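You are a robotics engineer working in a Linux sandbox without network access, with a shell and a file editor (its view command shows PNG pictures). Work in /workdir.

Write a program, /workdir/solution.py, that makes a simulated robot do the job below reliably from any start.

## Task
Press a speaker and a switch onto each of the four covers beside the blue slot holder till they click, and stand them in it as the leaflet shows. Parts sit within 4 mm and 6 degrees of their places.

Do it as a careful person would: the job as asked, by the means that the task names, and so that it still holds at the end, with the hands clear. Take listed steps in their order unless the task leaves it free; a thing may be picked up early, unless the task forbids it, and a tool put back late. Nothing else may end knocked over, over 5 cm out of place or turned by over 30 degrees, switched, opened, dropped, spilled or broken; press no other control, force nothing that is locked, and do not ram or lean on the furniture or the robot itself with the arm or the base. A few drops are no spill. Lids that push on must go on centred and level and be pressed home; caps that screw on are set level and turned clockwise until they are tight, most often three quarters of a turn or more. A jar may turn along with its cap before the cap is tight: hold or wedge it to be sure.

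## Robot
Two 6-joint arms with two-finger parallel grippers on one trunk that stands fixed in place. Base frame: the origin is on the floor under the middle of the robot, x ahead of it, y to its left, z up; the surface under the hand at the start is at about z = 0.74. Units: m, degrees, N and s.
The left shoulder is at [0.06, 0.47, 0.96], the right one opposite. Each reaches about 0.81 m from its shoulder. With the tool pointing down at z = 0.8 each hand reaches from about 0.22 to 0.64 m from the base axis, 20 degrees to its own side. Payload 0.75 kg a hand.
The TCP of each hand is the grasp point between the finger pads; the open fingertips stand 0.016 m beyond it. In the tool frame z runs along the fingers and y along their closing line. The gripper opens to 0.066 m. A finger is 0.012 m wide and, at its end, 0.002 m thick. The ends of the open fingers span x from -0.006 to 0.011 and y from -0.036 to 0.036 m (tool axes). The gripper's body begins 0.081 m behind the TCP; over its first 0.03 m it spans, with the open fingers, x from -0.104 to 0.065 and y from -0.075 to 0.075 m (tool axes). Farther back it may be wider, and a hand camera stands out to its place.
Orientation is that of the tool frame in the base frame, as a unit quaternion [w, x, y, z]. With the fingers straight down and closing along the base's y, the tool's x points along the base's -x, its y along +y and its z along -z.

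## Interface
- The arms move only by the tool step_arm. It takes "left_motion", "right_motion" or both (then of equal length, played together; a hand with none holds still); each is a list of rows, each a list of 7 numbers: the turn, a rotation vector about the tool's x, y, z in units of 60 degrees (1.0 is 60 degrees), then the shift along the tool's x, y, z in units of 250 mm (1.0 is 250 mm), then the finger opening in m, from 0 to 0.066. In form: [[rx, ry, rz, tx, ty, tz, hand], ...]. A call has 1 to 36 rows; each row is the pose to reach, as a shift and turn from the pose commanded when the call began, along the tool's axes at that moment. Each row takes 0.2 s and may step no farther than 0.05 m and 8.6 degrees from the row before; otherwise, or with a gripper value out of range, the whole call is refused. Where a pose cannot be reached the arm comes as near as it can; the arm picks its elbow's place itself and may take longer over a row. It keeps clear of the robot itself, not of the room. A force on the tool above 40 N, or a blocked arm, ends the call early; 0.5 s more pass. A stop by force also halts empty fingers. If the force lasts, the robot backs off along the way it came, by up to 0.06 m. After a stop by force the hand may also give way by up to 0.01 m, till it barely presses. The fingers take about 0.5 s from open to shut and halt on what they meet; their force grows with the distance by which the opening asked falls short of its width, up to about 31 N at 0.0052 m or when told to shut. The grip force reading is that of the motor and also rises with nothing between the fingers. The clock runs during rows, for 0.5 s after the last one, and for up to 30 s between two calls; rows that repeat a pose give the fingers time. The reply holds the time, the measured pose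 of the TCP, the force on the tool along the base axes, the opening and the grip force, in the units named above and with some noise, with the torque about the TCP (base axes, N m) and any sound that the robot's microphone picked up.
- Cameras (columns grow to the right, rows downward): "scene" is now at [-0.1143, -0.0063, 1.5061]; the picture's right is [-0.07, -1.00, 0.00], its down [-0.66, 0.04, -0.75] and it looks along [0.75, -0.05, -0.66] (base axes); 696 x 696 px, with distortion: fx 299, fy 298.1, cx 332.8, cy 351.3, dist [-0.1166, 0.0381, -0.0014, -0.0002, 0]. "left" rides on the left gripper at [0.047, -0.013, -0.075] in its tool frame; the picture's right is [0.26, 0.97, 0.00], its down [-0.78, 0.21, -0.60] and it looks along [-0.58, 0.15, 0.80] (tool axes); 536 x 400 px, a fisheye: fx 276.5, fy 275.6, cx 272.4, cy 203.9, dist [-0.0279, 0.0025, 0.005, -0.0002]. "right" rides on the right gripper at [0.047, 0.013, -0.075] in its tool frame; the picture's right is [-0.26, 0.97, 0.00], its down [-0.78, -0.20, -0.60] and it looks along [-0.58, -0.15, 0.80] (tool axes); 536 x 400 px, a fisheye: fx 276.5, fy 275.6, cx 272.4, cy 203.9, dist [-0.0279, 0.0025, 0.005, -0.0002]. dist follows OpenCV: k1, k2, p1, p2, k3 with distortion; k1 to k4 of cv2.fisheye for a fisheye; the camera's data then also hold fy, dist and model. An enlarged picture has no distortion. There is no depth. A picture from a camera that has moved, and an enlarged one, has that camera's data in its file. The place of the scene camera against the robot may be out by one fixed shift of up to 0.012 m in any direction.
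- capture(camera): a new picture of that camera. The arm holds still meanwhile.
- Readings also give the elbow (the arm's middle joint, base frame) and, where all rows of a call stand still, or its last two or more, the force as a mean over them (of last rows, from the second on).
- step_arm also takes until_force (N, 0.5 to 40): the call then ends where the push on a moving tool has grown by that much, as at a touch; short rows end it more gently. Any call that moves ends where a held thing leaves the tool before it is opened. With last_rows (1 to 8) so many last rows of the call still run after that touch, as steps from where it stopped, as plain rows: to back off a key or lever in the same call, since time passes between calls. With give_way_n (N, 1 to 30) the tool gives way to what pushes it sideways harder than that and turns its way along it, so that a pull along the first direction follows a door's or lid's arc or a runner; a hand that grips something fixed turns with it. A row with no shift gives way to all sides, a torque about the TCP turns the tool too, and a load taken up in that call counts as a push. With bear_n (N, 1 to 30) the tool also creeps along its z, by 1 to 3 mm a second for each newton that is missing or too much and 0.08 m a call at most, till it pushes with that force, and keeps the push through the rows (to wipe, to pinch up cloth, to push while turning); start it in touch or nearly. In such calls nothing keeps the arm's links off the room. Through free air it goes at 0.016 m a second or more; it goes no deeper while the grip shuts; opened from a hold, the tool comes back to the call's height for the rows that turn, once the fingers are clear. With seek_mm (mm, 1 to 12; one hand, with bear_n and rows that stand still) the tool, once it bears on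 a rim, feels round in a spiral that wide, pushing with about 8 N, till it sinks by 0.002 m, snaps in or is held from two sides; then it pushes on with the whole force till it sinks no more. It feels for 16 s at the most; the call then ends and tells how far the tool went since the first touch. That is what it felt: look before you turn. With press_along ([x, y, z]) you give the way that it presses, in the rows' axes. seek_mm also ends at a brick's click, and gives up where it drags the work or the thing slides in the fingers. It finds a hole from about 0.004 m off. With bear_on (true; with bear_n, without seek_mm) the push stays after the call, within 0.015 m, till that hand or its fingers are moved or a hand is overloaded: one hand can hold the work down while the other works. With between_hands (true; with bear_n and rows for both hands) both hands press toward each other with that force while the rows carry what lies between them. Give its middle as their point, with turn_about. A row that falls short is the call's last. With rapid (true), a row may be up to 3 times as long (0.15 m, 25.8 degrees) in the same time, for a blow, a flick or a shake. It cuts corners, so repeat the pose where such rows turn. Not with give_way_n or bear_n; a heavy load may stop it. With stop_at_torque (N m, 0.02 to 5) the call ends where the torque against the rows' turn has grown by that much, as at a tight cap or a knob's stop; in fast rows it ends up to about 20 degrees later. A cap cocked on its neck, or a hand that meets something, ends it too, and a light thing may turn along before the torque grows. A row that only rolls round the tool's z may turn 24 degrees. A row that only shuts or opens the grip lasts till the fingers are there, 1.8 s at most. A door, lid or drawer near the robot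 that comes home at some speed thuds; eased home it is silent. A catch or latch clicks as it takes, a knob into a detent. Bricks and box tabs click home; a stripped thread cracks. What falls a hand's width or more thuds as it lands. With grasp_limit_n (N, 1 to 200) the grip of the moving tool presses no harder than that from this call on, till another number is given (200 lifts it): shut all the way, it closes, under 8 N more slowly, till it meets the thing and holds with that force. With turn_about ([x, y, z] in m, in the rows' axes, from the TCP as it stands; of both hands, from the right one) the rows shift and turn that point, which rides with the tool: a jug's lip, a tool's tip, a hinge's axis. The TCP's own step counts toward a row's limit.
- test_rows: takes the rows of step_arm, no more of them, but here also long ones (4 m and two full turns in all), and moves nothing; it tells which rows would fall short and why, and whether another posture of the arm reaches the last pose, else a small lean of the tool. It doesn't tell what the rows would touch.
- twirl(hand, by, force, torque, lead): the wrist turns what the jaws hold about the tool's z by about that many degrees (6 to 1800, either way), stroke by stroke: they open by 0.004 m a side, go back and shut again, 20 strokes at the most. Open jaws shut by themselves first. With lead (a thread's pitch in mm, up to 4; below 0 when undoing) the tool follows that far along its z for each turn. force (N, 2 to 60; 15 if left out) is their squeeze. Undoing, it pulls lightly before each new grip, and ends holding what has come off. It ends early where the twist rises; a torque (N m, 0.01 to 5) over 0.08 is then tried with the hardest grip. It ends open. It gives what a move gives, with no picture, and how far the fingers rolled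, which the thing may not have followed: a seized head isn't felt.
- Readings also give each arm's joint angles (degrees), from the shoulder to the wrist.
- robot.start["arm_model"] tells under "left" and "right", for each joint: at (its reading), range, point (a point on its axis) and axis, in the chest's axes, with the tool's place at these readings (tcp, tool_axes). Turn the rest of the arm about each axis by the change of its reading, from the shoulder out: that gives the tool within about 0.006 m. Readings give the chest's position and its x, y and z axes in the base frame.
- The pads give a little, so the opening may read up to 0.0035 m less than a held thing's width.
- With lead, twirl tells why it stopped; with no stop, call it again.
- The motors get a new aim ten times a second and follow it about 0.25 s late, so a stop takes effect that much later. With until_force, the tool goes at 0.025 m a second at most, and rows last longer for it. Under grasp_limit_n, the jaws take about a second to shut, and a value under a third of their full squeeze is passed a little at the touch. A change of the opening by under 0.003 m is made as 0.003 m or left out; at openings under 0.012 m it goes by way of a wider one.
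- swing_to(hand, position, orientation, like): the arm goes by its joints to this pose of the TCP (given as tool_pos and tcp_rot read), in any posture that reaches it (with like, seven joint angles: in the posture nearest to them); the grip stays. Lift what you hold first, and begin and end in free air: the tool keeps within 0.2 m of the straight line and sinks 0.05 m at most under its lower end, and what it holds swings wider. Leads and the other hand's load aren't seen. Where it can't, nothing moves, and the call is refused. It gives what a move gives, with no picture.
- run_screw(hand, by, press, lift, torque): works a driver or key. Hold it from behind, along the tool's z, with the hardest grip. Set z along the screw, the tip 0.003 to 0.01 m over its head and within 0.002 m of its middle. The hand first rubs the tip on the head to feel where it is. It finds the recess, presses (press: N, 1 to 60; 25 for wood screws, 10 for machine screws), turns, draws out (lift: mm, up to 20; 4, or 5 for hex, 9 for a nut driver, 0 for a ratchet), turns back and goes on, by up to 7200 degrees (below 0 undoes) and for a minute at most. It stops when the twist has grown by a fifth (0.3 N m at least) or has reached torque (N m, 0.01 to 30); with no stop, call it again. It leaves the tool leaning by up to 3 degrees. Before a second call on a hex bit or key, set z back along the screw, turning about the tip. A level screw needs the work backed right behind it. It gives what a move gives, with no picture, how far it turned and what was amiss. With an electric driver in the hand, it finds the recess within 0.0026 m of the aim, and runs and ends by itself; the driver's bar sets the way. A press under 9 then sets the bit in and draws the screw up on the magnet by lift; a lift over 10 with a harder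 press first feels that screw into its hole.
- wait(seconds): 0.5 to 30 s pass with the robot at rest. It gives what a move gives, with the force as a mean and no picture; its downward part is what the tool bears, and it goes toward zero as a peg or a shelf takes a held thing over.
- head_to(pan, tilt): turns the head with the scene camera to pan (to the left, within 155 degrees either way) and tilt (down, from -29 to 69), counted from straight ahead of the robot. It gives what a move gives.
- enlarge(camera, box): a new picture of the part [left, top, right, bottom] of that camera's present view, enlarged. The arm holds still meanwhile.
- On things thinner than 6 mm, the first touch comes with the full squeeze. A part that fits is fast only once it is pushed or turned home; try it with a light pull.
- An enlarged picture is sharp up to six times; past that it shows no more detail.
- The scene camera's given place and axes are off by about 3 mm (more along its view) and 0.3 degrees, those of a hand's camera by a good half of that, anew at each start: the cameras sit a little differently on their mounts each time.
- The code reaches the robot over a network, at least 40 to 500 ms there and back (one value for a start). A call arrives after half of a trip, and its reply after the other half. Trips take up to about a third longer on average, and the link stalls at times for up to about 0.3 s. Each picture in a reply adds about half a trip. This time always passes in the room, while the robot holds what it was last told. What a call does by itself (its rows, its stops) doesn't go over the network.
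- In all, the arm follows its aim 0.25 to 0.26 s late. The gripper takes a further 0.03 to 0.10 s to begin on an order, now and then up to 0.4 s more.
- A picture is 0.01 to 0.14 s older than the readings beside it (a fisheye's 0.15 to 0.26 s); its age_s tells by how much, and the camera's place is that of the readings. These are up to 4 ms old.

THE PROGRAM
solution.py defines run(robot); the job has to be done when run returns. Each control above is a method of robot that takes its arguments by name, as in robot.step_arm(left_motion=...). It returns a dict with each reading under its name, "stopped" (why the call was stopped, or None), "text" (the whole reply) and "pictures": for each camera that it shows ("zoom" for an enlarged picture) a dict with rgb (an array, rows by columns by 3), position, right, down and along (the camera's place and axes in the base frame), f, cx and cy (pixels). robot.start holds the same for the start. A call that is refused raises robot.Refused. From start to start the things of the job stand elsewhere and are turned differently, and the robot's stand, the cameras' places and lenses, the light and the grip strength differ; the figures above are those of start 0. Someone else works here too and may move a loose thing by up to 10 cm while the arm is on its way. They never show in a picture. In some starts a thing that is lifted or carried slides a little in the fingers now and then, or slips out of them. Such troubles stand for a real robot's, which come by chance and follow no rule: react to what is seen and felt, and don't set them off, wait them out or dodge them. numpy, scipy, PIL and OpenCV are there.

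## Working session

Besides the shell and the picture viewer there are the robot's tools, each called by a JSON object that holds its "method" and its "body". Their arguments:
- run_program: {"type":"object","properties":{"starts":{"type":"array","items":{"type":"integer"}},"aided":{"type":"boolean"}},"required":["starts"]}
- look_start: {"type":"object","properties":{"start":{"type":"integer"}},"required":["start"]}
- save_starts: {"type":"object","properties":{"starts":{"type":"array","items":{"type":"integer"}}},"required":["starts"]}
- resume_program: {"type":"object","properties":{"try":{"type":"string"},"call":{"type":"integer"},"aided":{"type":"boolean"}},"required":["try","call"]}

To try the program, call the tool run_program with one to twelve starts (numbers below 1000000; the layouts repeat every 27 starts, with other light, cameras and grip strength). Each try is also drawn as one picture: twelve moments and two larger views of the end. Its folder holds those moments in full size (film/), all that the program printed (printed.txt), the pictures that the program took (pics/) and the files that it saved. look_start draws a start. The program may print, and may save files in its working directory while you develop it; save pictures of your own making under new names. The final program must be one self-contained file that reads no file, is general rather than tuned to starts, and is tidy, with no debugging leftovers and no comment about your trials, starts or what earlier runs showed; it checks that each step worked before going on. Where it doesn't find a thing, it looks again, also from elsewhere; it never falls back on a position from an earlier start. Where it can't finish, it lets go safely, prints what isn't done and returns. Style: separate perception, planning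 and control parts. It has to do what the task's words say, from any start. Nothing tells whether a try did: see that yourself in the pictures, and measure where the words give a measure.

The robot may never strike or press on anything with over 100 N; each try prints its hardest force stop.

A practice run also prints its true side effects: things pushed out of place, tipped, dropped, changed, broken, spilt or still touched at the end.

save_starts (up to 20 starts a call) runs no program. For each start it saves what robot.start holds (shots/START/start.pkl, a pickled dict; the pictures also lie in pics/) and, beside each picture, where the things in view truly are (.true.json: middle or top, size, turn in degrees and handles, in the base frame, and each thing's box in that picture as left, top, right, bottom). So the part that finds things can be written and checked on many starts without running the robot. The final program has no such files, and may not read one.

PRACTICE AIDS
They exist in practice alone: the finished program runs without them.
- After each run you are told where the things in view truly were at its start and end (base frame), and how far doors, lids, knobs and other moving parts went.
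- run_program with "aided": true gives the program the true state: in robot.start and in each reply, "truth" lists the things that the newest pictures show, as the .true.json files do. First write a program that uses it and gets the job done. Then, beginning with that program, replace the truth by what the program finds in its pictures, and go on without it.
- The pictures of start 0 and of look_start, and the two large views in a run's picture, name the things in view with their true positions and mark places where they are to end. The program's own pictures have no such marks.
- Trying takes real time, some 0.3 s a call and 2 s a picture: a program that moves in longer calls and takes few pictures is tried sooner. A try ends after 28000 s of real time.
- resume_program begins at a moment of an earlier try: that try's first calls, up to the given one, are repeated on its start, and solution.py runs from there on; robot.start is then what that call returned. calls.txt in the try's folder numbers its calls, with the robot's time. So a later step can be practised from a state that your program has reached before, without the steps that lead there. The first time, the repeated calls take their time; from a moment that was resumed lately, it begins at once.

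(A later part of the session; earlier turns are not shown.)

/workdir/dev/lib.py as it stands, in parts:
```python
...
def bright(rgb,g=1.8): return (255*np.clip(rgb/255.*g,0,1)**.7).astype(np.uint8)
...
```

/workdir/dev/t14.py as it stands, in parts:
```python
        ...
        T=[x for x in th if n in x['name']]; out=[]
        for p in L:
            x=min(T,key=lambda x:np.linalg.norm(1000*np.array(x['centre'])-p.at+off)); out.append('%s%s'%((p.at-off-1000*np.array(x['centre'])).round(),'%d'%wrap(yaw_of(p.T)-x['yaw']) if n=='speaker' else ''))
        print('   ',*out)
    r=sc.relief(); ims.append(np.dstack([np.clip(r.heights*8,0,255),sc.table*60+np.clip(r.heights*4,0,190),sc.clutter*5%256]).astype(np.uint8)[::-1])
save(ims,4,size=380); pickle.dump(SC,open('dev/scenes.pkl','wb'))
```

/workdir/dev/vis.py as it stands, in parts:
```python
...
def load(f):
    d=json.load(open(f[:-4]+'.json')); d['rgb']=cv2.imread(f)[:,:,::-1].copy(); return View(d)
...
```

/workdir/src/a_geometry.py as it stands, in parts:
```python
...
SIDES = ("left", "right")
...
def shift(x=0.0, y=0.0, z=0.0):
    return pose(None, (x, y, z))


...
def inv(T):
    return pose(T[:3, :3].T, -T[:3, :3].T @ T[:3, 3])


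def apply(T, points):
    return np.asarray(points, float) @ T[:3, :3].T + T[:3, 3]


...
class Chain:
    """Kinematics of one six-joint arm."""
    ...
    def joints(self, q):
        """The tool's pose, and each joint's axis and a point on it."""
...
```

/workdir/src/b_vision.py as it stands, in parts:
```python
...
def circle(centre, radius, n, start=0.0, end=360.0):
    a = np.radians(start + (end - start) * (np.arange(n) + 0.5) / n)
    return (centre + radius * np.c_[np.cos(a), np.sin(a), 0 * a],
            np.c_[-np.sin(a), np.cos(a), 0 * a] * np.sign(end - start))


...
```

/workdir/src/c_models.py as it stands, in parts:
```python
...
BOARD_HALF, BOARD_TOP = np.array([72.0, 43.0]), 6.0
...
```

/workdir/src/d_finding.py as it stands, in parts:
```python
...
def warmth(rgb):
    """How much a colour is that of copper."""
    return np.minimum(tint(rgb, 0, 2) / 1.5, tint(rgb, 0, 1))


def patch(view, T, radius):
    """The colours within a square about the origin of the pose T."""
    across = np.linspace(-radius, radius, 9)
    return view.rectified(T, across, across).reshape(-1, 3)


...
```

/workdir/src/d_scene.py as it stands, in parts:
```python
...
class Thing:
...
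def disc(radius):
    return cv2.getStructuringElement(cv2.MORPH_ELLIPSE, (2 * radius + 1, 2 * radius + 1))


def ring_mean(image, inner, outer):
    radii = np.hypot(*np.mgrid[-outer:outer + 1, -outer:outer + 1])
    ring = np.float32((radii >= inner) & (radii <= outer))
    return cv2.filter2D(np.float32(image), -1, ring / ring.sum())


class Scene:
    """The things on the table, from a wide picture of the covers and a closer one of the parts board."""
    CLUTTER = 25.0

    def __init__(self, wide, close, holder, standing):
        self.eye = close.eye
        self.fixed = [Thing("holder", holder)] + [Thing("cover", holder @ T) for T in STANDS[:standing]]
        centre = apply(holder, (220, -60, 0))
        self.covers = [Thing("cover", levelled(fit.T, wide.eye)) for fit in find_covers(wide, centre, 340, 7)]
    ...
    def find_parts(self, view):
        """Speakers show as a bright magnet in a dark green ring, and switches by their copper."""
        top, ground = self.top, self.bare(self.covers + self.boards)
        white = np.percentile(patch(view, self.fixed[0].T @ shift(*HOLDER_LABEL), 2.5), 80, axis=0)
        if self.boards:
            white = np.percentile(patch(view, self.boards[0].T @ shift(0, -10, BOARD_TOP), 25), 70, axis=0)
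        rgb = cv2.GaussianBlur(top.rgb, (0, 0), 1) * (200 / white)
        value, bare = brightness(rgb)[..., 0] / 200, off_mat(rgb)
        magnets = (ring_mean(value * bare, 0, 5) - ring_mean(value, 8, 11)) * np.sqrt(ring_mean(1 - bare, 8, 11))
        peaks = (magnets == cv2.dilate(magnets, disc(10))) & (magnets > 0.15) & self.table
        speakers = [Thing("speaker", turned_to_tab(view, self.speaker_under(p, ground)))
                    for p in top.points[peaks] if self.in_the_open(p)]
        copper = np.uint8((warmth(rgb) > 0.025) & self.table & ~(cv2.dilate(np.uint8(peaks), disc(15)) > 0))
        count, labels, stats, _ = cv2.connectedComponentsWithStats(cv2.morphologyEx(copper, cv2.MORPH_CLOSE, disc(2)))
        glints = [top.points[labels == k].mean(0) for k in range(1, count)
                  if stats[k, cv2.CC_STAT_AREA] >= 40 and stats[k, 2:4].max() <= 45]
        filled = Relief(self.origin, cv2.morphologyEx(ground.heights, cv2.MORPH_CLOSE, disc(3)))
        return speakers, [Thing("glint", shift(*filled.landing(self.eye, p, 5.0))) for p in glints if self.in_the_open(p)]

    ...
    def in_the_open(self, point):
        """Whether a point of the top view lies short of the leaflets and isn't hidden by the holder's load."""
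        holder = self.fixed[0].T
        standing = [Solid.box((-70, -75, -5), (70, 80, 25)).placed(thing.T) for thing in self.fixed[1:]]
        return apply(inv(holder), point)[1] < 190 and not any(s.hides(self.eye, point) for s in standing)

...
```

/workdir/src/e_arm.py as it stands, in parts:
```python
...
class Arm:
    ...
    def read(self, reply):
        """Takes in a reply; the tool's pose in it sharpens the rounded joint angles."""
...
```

View /tmp/m.png

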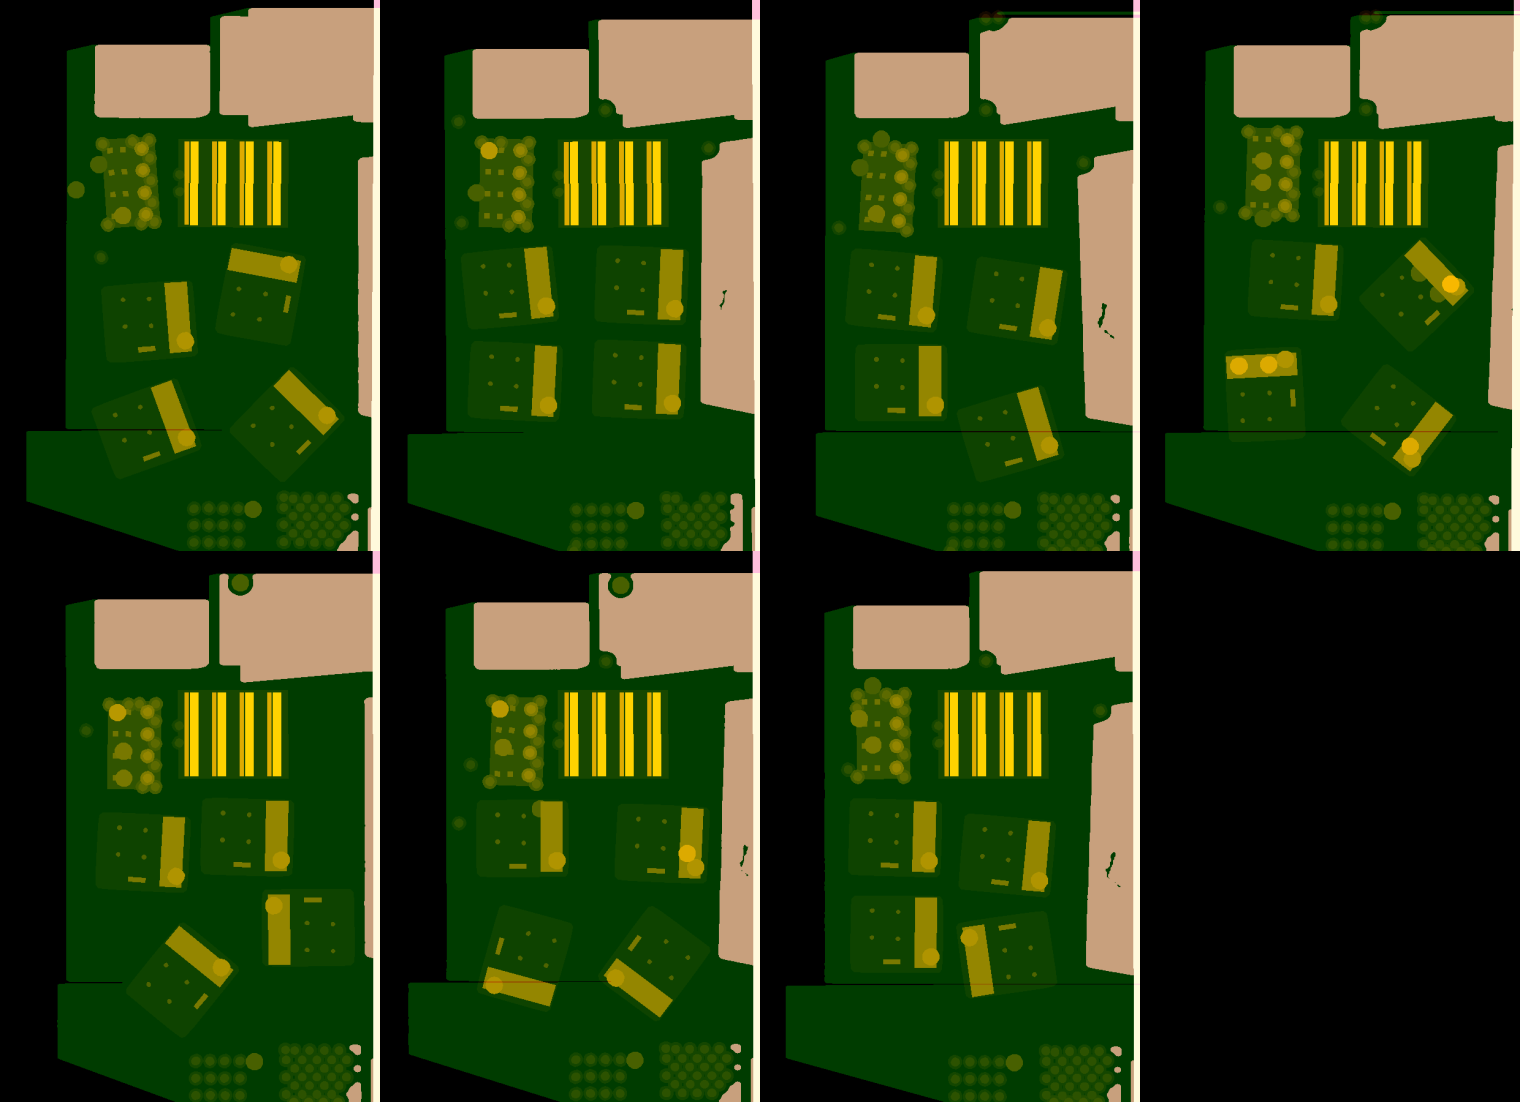

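```bash
cd /workdir && python3 - <<'E'
p='src/d_scene.py'; s=open(p).read()
old=s[s.index('def ring_mean'):s.index('class Scene')]
new='''def spots(image, radius, ring):
    """How much brighter a disc about each pixel is than nearly all of a ring around it."""
    soft = cv2.GaussianBlur(image, (0, 0), 1.2)
    around = [np.roll(soft, np.int32(np.round(p[:2])), (0, 1)) for p in circle((0, 0, 0), ring, 12)[0]]
    return cv2.GaussianBlur(image, (0, 0), radius / 2) - np.sort(around, 0)[-3]


'''
s=s.replace(old,new)
old=s[s.index("        rgb = cv2.GaussianBlur(top.rgb, (0, 0), 1) * (200"):s.index("        speakers = [Thing(")]
new='''        rgb = cv2.GaussianBlur(top.rgb, (0, 0), 1) * np.float32(200 / white)
        magnets = spots(rgb.min(-1) / 200, 6, 9.5)
        peaks = (magnets == cv2.dilate(magnets, disc(10))) & (magnets > 0.2) & self.table
        self.dbg = magnets, peaks, rgb
'''
s=s.replace(old,new)
s=s.replace("np.uint8((warmth(rgb) > 0.025)","np.uint8((warmth(rgb + 25) > 0.02)")
s=s.replace("return apply(inv(holder), point)[1] < 190 and not","x, y, _ = apply(inv(holder), point)\n        return -240 < x < 420 and y < (190 if x > 80 else -80) and not")
s=s.replace("np.percentile(patch(view, self.boards[0].T @ shift(0, -10, BOARD_TOP), 25), 70, axis=0)","np.median([np.percentile(patch(view, self.boards[0].T @ shift(x, -10, BOARD_TOP), 8), 70, axis=0)\n                               for x in (-66, -36, 0, 36, 66)], 0)")
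open(p,'w').write(s)
p='dev/t14.py'; s=open(p).read()
s=s.replace("for p in L:","for p in L[:9]:").replace("        print('   ',*out)","        print('   ',*out)\n    m,pk,rgb=sc.dbg; print('   ',np.sort([m[tuple(i)] for i in np.argwhere((m==cv2.dilate(m,disc(10)))&(m>.1)) if sc.in_the_open(sc.top.points[tuple(i)])])[::-1][:9])")
open(p,'w').write(s)
E
python3 dev/t14.py
```

```text
1 1.7 s 4 8 3 board share 0.54
    [-73. -74. -16.]22 [ 14. -11. -10.]-58 [-2.  1. -3.]5 [ 57.   2. -16.]-102 [-1.  1. -3.]5 [ 59.  -7. -16.]94 [-1.  1. -3.]5 [-0.  0. -3.]5
    [ 3.  0. -6.] [-1.  1.  2.] [ 1. -1. -2.]
    [0.45 0.45 0.37 0.37 0.36 0.36 0.26 0.2  0.19]
5 1.6 s 4 7 4 board share 0.72
    [ 12. -13. -10.]7 [-1.  1. -3.]176 [-0.  1. -3.]4 [ 65.   4. -16.]-96 [ 64.  -5. -16.]100 [-0.  1. -3.]4 [-0.  1. -3.]4
    [ 1. -2.  2.] [ 0. -1. -2.] [ 4.  2. -6.] [1. 1. 2.]
    [0.51 0.5  0.38 0.38 0.37 0.37 0.28 0.2  0.2 ]
8 1.6 s 4 7 4 board share 0.71
    [ 11. -14. -10.]12 [-1.  0. -3.]5 [-1.  2. -3.]8 [ 64.  12. -16.]-91 [-1.  1. -3.]5 [ 62.   4. -16.]97 [-1.  1. -3.]1
    [-1.  2.  2.] [-0. -1.  1.] [ 0.  2. -2.] [ 5.  1. -3.]
    [0.49 0.48 0.46 0.45 0.44 0.41 0.35 0.19 0.18]
11 1.6 s 4 7 4 board share 0.63
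    [ 11. -15. -10.]4 [-0.  0. -3.]4 [ 54. -12. -16.]-96 [ 1.  1. -3.]7 [ 54.  16. -16.]100 [ 1.  0. -3.]4 [ 1.  1. -3.]4
    [ 3.  0. -3.] [ 1. -1.  2.] [ 4.  1. -6.] [ 5. -1. -4.]
    [0.52 0.49 0.42 0.4  0.4  0.39 0.38 0.19 0.18]
14 1.6 s 4 8 4 board share 0.80
    [ 12. -13. -10.]-102 [ 1.  2. -3.]9 [-0.  1. -3.]5 [ 52. -13. -16.]-98 [-0.  2. -3.]5 [ 52.  14. -16.]98 [-0.  1. -3.]5 [ 12.  17. -10.]94
    [ 4. -0. -6.] [-0.  1. -1.] [-0.  1.  2.] [ 4.  1. -6.]
    [0.48 0.48 0.42 0.41 0.4  0.39 0.27 0.25 0.18]
17 1.6 s 4 9 4 board share 0.49
    [ 10. -14. -10.]4 [-0.  1. -3.]7 [-0.  1. -3.]4 [ 47. -20. -16.]-96 [  8. -18. -10.]-4 [-1. -0. -3.]4 [ 47.   7. -16.]100 [-1. -1. -3.]0 [ 15.  11. -10.]47
    [1. 1. 2.] [ 0. -1.  2.] [ 1. -0.  0.] [ 4.  2. -6.]
    [0.44 0.42 0.36 0.35 0.35 0.34 0.33 0.23 0.2 ]
19 1.7 s 4 7 4 board share 0.63
    [ 11. -14. -10.]9 [ 0. -0. -3.]5 [ 0.  0. -3.]5 [ 70.   4. -16.]-98 [ 70.  -4. -16.]98 [-1. -0. -3.]2 [-1.  0. -3.]2
    [-0.  1.  2.] [ 3.  1. -6.] [ 1. -2.  2.] [ 1. -1.  1.]
    [0.48 0.47 0.37 0.37 0.35 0.34 0.33 0.19 0.19]
```

```bash
cd /workdir && python3 - <<'E'
p='src/d_scene.py'; s=open(p).read()
old=s[s.index('def spots'):s.index('class Scene')]
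new='''def white_spots(rgb, radius, ring):
    """How much whiter a disc about each pixel is than nearly all of a ring around it is bright."""
    around = [np.roll(rgb.max(-1), np.int32(np.round(p[:2])), (0, 1)) for p in circle((0, 0, 0), ring, 12)[0]]
    return cv2.GaussianBlur(rgb.min(-1), (0, 0), radius / 2) - np.sort(around, 0)[-5]


'''
s=s.replace(old,new).replace("spots(rgb.min(-1) / 200, 6, 9.5)","white_spots(rgb / 200, 6, 9.5)").replace("else -80)","else -92)")
open(p,'w').write(s)
E
python3 dev/t14.py | grep -v board | awk 'NR%3!=2'
```

```text
    [-62. -15. -10.]-170 [ 10. -12. -10.]-74 [-2.  1. -3.]5 [ 10. -17. -10.]-2 [-1.  1. -3.]5 [ 11. -17. -10.]-6 [-1.  1. -3.]5 [ 12. -16. -10.]-2 [-0.  0. -3.]5
    [0.41 0.39 0.38 0.37 0.35 0.31 0.29 0.27 0.26]
    [-10. -12. -10.]-44 [ 13. -12. -10.]-68 [-61. -10. -10.]-108 [-0.  1. -3.]7 [ 12. -17. -10.]0 [-0.  1. -3.]4 [ 11. -17. -10.]0 [-0.  1. -3.]4 [ 12. -17. -10.]-4
    [0.41 0.41 0.4  0.39 0.35 0.34 0.32 0.31 0.3 ]
    [ 10. -15. -10.]5 [-11. -13. -10.]-15 [-66. -10. -11.]-151 [-53.  -1.  -2.]-111 [-1.  0. -3.]5 [-62.  10. -10.]-163 [ 11. -17. -10.]-3 [-1.  1. -3.]1 [ 11. -12. -10.]65
    [0.49 0.48 0.45 0.42 0.41 0.34 0.28 0.28 0.28]
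    [ 11. -15. -10.]4 [-16. -12. -10.]-4 [-62.  -9. -10.]-172 [-0.  0. -3.]4 [ 11. -17. -10.]4 [-0. -0. -3.]0 [ 12. -17. -10.]0 [ 1.  0. -3.]4 [ 12. -16. -10.]0
    [0.43 0.41 0.4  0.4  0.36 0.35 0.33 0.33 0.29]
    [ 12. -12. -10.]-70 [-10. -11. -10.]-10 [-61.  -8. -10.]178 [ 1.  1. -3.]5 [ 11. -17. -10.]-2 [-0.  1. -3.]5 [ 11. -17. -10.]2 [-65.   2. -13.]126 [-0.  2. -3.]5
    [0.46 0.45 0.44 0.41 0.39 0.38 0.35 0.34 0.32]
    [ 10. -13. -10.]7 [-62.  -9. -10.]-156 [-1.  1. -3.]7 [ 10. -18. -10.]0 [-54.   0.  -2.]-160 [-0.  1. -3.]4 [-64.   9. -10.]-108 [ 10. -18. -10.]-4 [-63.  -9. -10.]144
    [0.38 0.36 0.35 0.35 0.34 0.34 0.34 0.33 0.31]
    [ 12. -14. -10.]9 [-62. -13. -10.]-154 [ 0. -0. -3.]5 [ 11. -17. -10.]2 [ 0.  0. -3.]5 [ 11. -17. -10.]-2 [-66.  -4. -10.]-94 [-1. -0. -3.]2 [ 12. -16. -10.]-2
    [0.37 0.37 0.36 0.34 0.34 0.34 0.33 0.33 0.33]
```

```bash
cd /workdir && python3 - <<'E'
p='src/d_scene.py'; s=open(p).read()
old=s[s.index('def white_spots'):s.index('class Scene')]
new='''def magnet_spots(whiteness):
    """How much whiter each spot of a top view is than all of a speaker's rim around it."""
    rim = [np.roll(whiteness, np.int32(np.round(p[1::-1])), (0, 1)) for p in circle((1.5, 0, 0), 9.3, 16)[0]]
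    return cv2.GaussianBlur(whiteness, (0, 0), 3) - np.max(rim, 0)


'''
s=s.replace(old,new).replace("white_spots(rgb / 200, 6, 9.5)","magnet_spots(rgb.min(-1) / 200)")
open(p,'w').write(s)
E
sed -i 's/(m>.1))/(m>.03))/' dev/t14.py; python3 dev/t14.py | grep -v board | awk 'NR%3!=2'
```

```text
    [-1.  1. -3.]5 [ 0.  1. -3.]10 [ 1. -0. -3.]1 [ 1. -1. -3.]1
    [0.34 0.34 0.34 0.33 0.09 0.08 0.07 0.06 0.06]
    [ 1.  1. -3.]7 [ 1.  1. -3.]7 [ 1.  1. -3.]7 [ 1.  1. -3.]4
    [0.41 0.4  0.39 0.38 0.14 0.07 0.04]
    [ 0.  0. -3.]8 [ 0.  2. -3.]8 [ 0.  1. -3.]5 [ 0.  2. -3.]8
    [0.49 0.48 0.47 0.45 0.09 0.04 0.04]
    [ 1.  0. -3.]7 [ 1.  1. -3.]7 [ 2.  0. -3.]7 [ 2.  1. -3.]7
    [0.43 0.43 0.42 0.4  0.07 0.06 0.05 0.05 0.04]
    [ 2.  1. -3.]5 [ 1.  1. -3.]5 [ 1.  1. -3.]5 [ 2.  1. -3.]9
    [0.43 0.41 0.4  0.39 0.09 0.08 0.08 0.06 0.06]
    [-0.  1. -3.]7 [ 1.  1. -3.]7 [-0.  1. -3.]7 [-0.  0. -3.]4
    [0.38 0.37 0.36 0.35 0.08 0.06 0.05 0.05 0.04]
    [ 1. -0. -3.]9 [ 1.  0. -3.]9 [ 1. -0. -3.]5 [ 0.  0. -3.]2
    [0.38 0.36 0.34 0.34 0.12 0.08 0.04 0.04 0.04]
```

```bash
cd /workdir && sed -i '/self.dbg/d' src/d_scene.py && sed -i '/sc.dbg/d' dev/t14.py && python3 - <<'E'
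exec(open('dev/lib.py').read())
st=pickle.load(open('shots/0/start.pkl','rb'))
for side in SIDES:
    c=Chain(st['arm_model'][side],st['chest position']); T,a,p=c.joints(np.zeros(6)); print(T); print(np.c_[a,p])
E
grep -h "text" -m1 -r runs/026_start27/log.txt | head -3; tail -30 runs/026_start27/log.txt | cut -c1-400
```

```text
[[   1.      0.     -0.    119.31]
 [  -0.      1.      0.    469.78]
 [   0.     -0.      1.   1759.8 ]
 [   0.      0.      0.      1.  ]]
[[   0.      0.     -1.     59.9   469.8   912.  ]
 [  -0.      1.      0.     59.9   469.8   960.  ]
 [  -0.      1.     -0.    119.39  469.79 1260.02]
 [   0.      0.     -1.    119.38  469.77 1460.06]
 [  -0.      1.      0.    119.42  469.84 1560.08]
 [   0.     -0.     -1.    119.46  469.78 1664.79]]
[[   1.     -0.     -0.    119.48]
 [   0.      1.      0.   -470.19]
 [   0.     -0.      1.   1759.78]
 [   0.      0.      0.      1.  ]]
[[   0.      0.      1.     59.9  -470.2   911.9 ]
 [   0.      1.      0.     59.9  -470.2   960.  ]
 [   0.      1.      0.    119.48 -470.21 1259.99]
 [   0.     -0.      1.    119.5  -470.19 1460.02]
 [   0.      1.     -0.    119.5  -470.17 1559.97]
 [   0.      0.      1.    119.52 -470.19 1664.77]]
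[196 307s] STOP stopped in row 3 (left hand): it sank and bears again, or is held from two sides; the commanded pose is now the measured one
[196 307s] SOUND ['heard: snap']
[196 307s] time: 307.1
left_tool_pos: [0.3913, 0.0108, 0.7618]
left_tcp_rot: [0.005, -0.01, 1.0, -0.011]
left_ft_force: [2.0, -2.9, 6.7]
left_mean force: [0.45, -0.64, 11.27]
left_moment: [0.02, -0.03, -0.03]
left_opening: 0.006
left_grip_force: 20.0
left_joint angles: [54.1, 56.7, 0.0, 55.5, 0.3, 66.4, 55.1]
left_elbow: [0.226, 0.2401, 1.0749]
right_tool_pos: [0.3325, -0.4516, 0.954]
right_tcp_rot: [0.023, -0.018, 0.999, -0.024]
right_ft_force: [0.7, 0.4, -0.2]
right_mean force: [-0.03, -0.09, -0.01]
right_moment: [-0.01, -0.01, 0.02]
right_opening: 0.0545
right_grip_force: 0.0
right_joint angles: [6.0, -13.8, 0.0, 125.8, -3.2, 65.7, 5.2]
right_elbow: [0.0459, -0.471, 1.2661]
left joints allow a turn about the tool's z of: [230.0, -120.0]
the left tool went since the first touch: [-0.002, 0.0023, -0.0033]
chest position: [-0.0001, 0.0002, 0.96]
chest axes: [[1.0, 0.0, 0.0002], [0.0, 1.0, -0.0001], [-0.0002, 0.0001, 1.0]]
head pan, tilt: [-0.1, 51.9]
heard: snap
stopped in row 3 (left hand): it sank and bears again, or is held from two sides; the commanded pose is now the measured one [ 1.05  1.27  3.32  1.45 -0.92 -0.02]
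```

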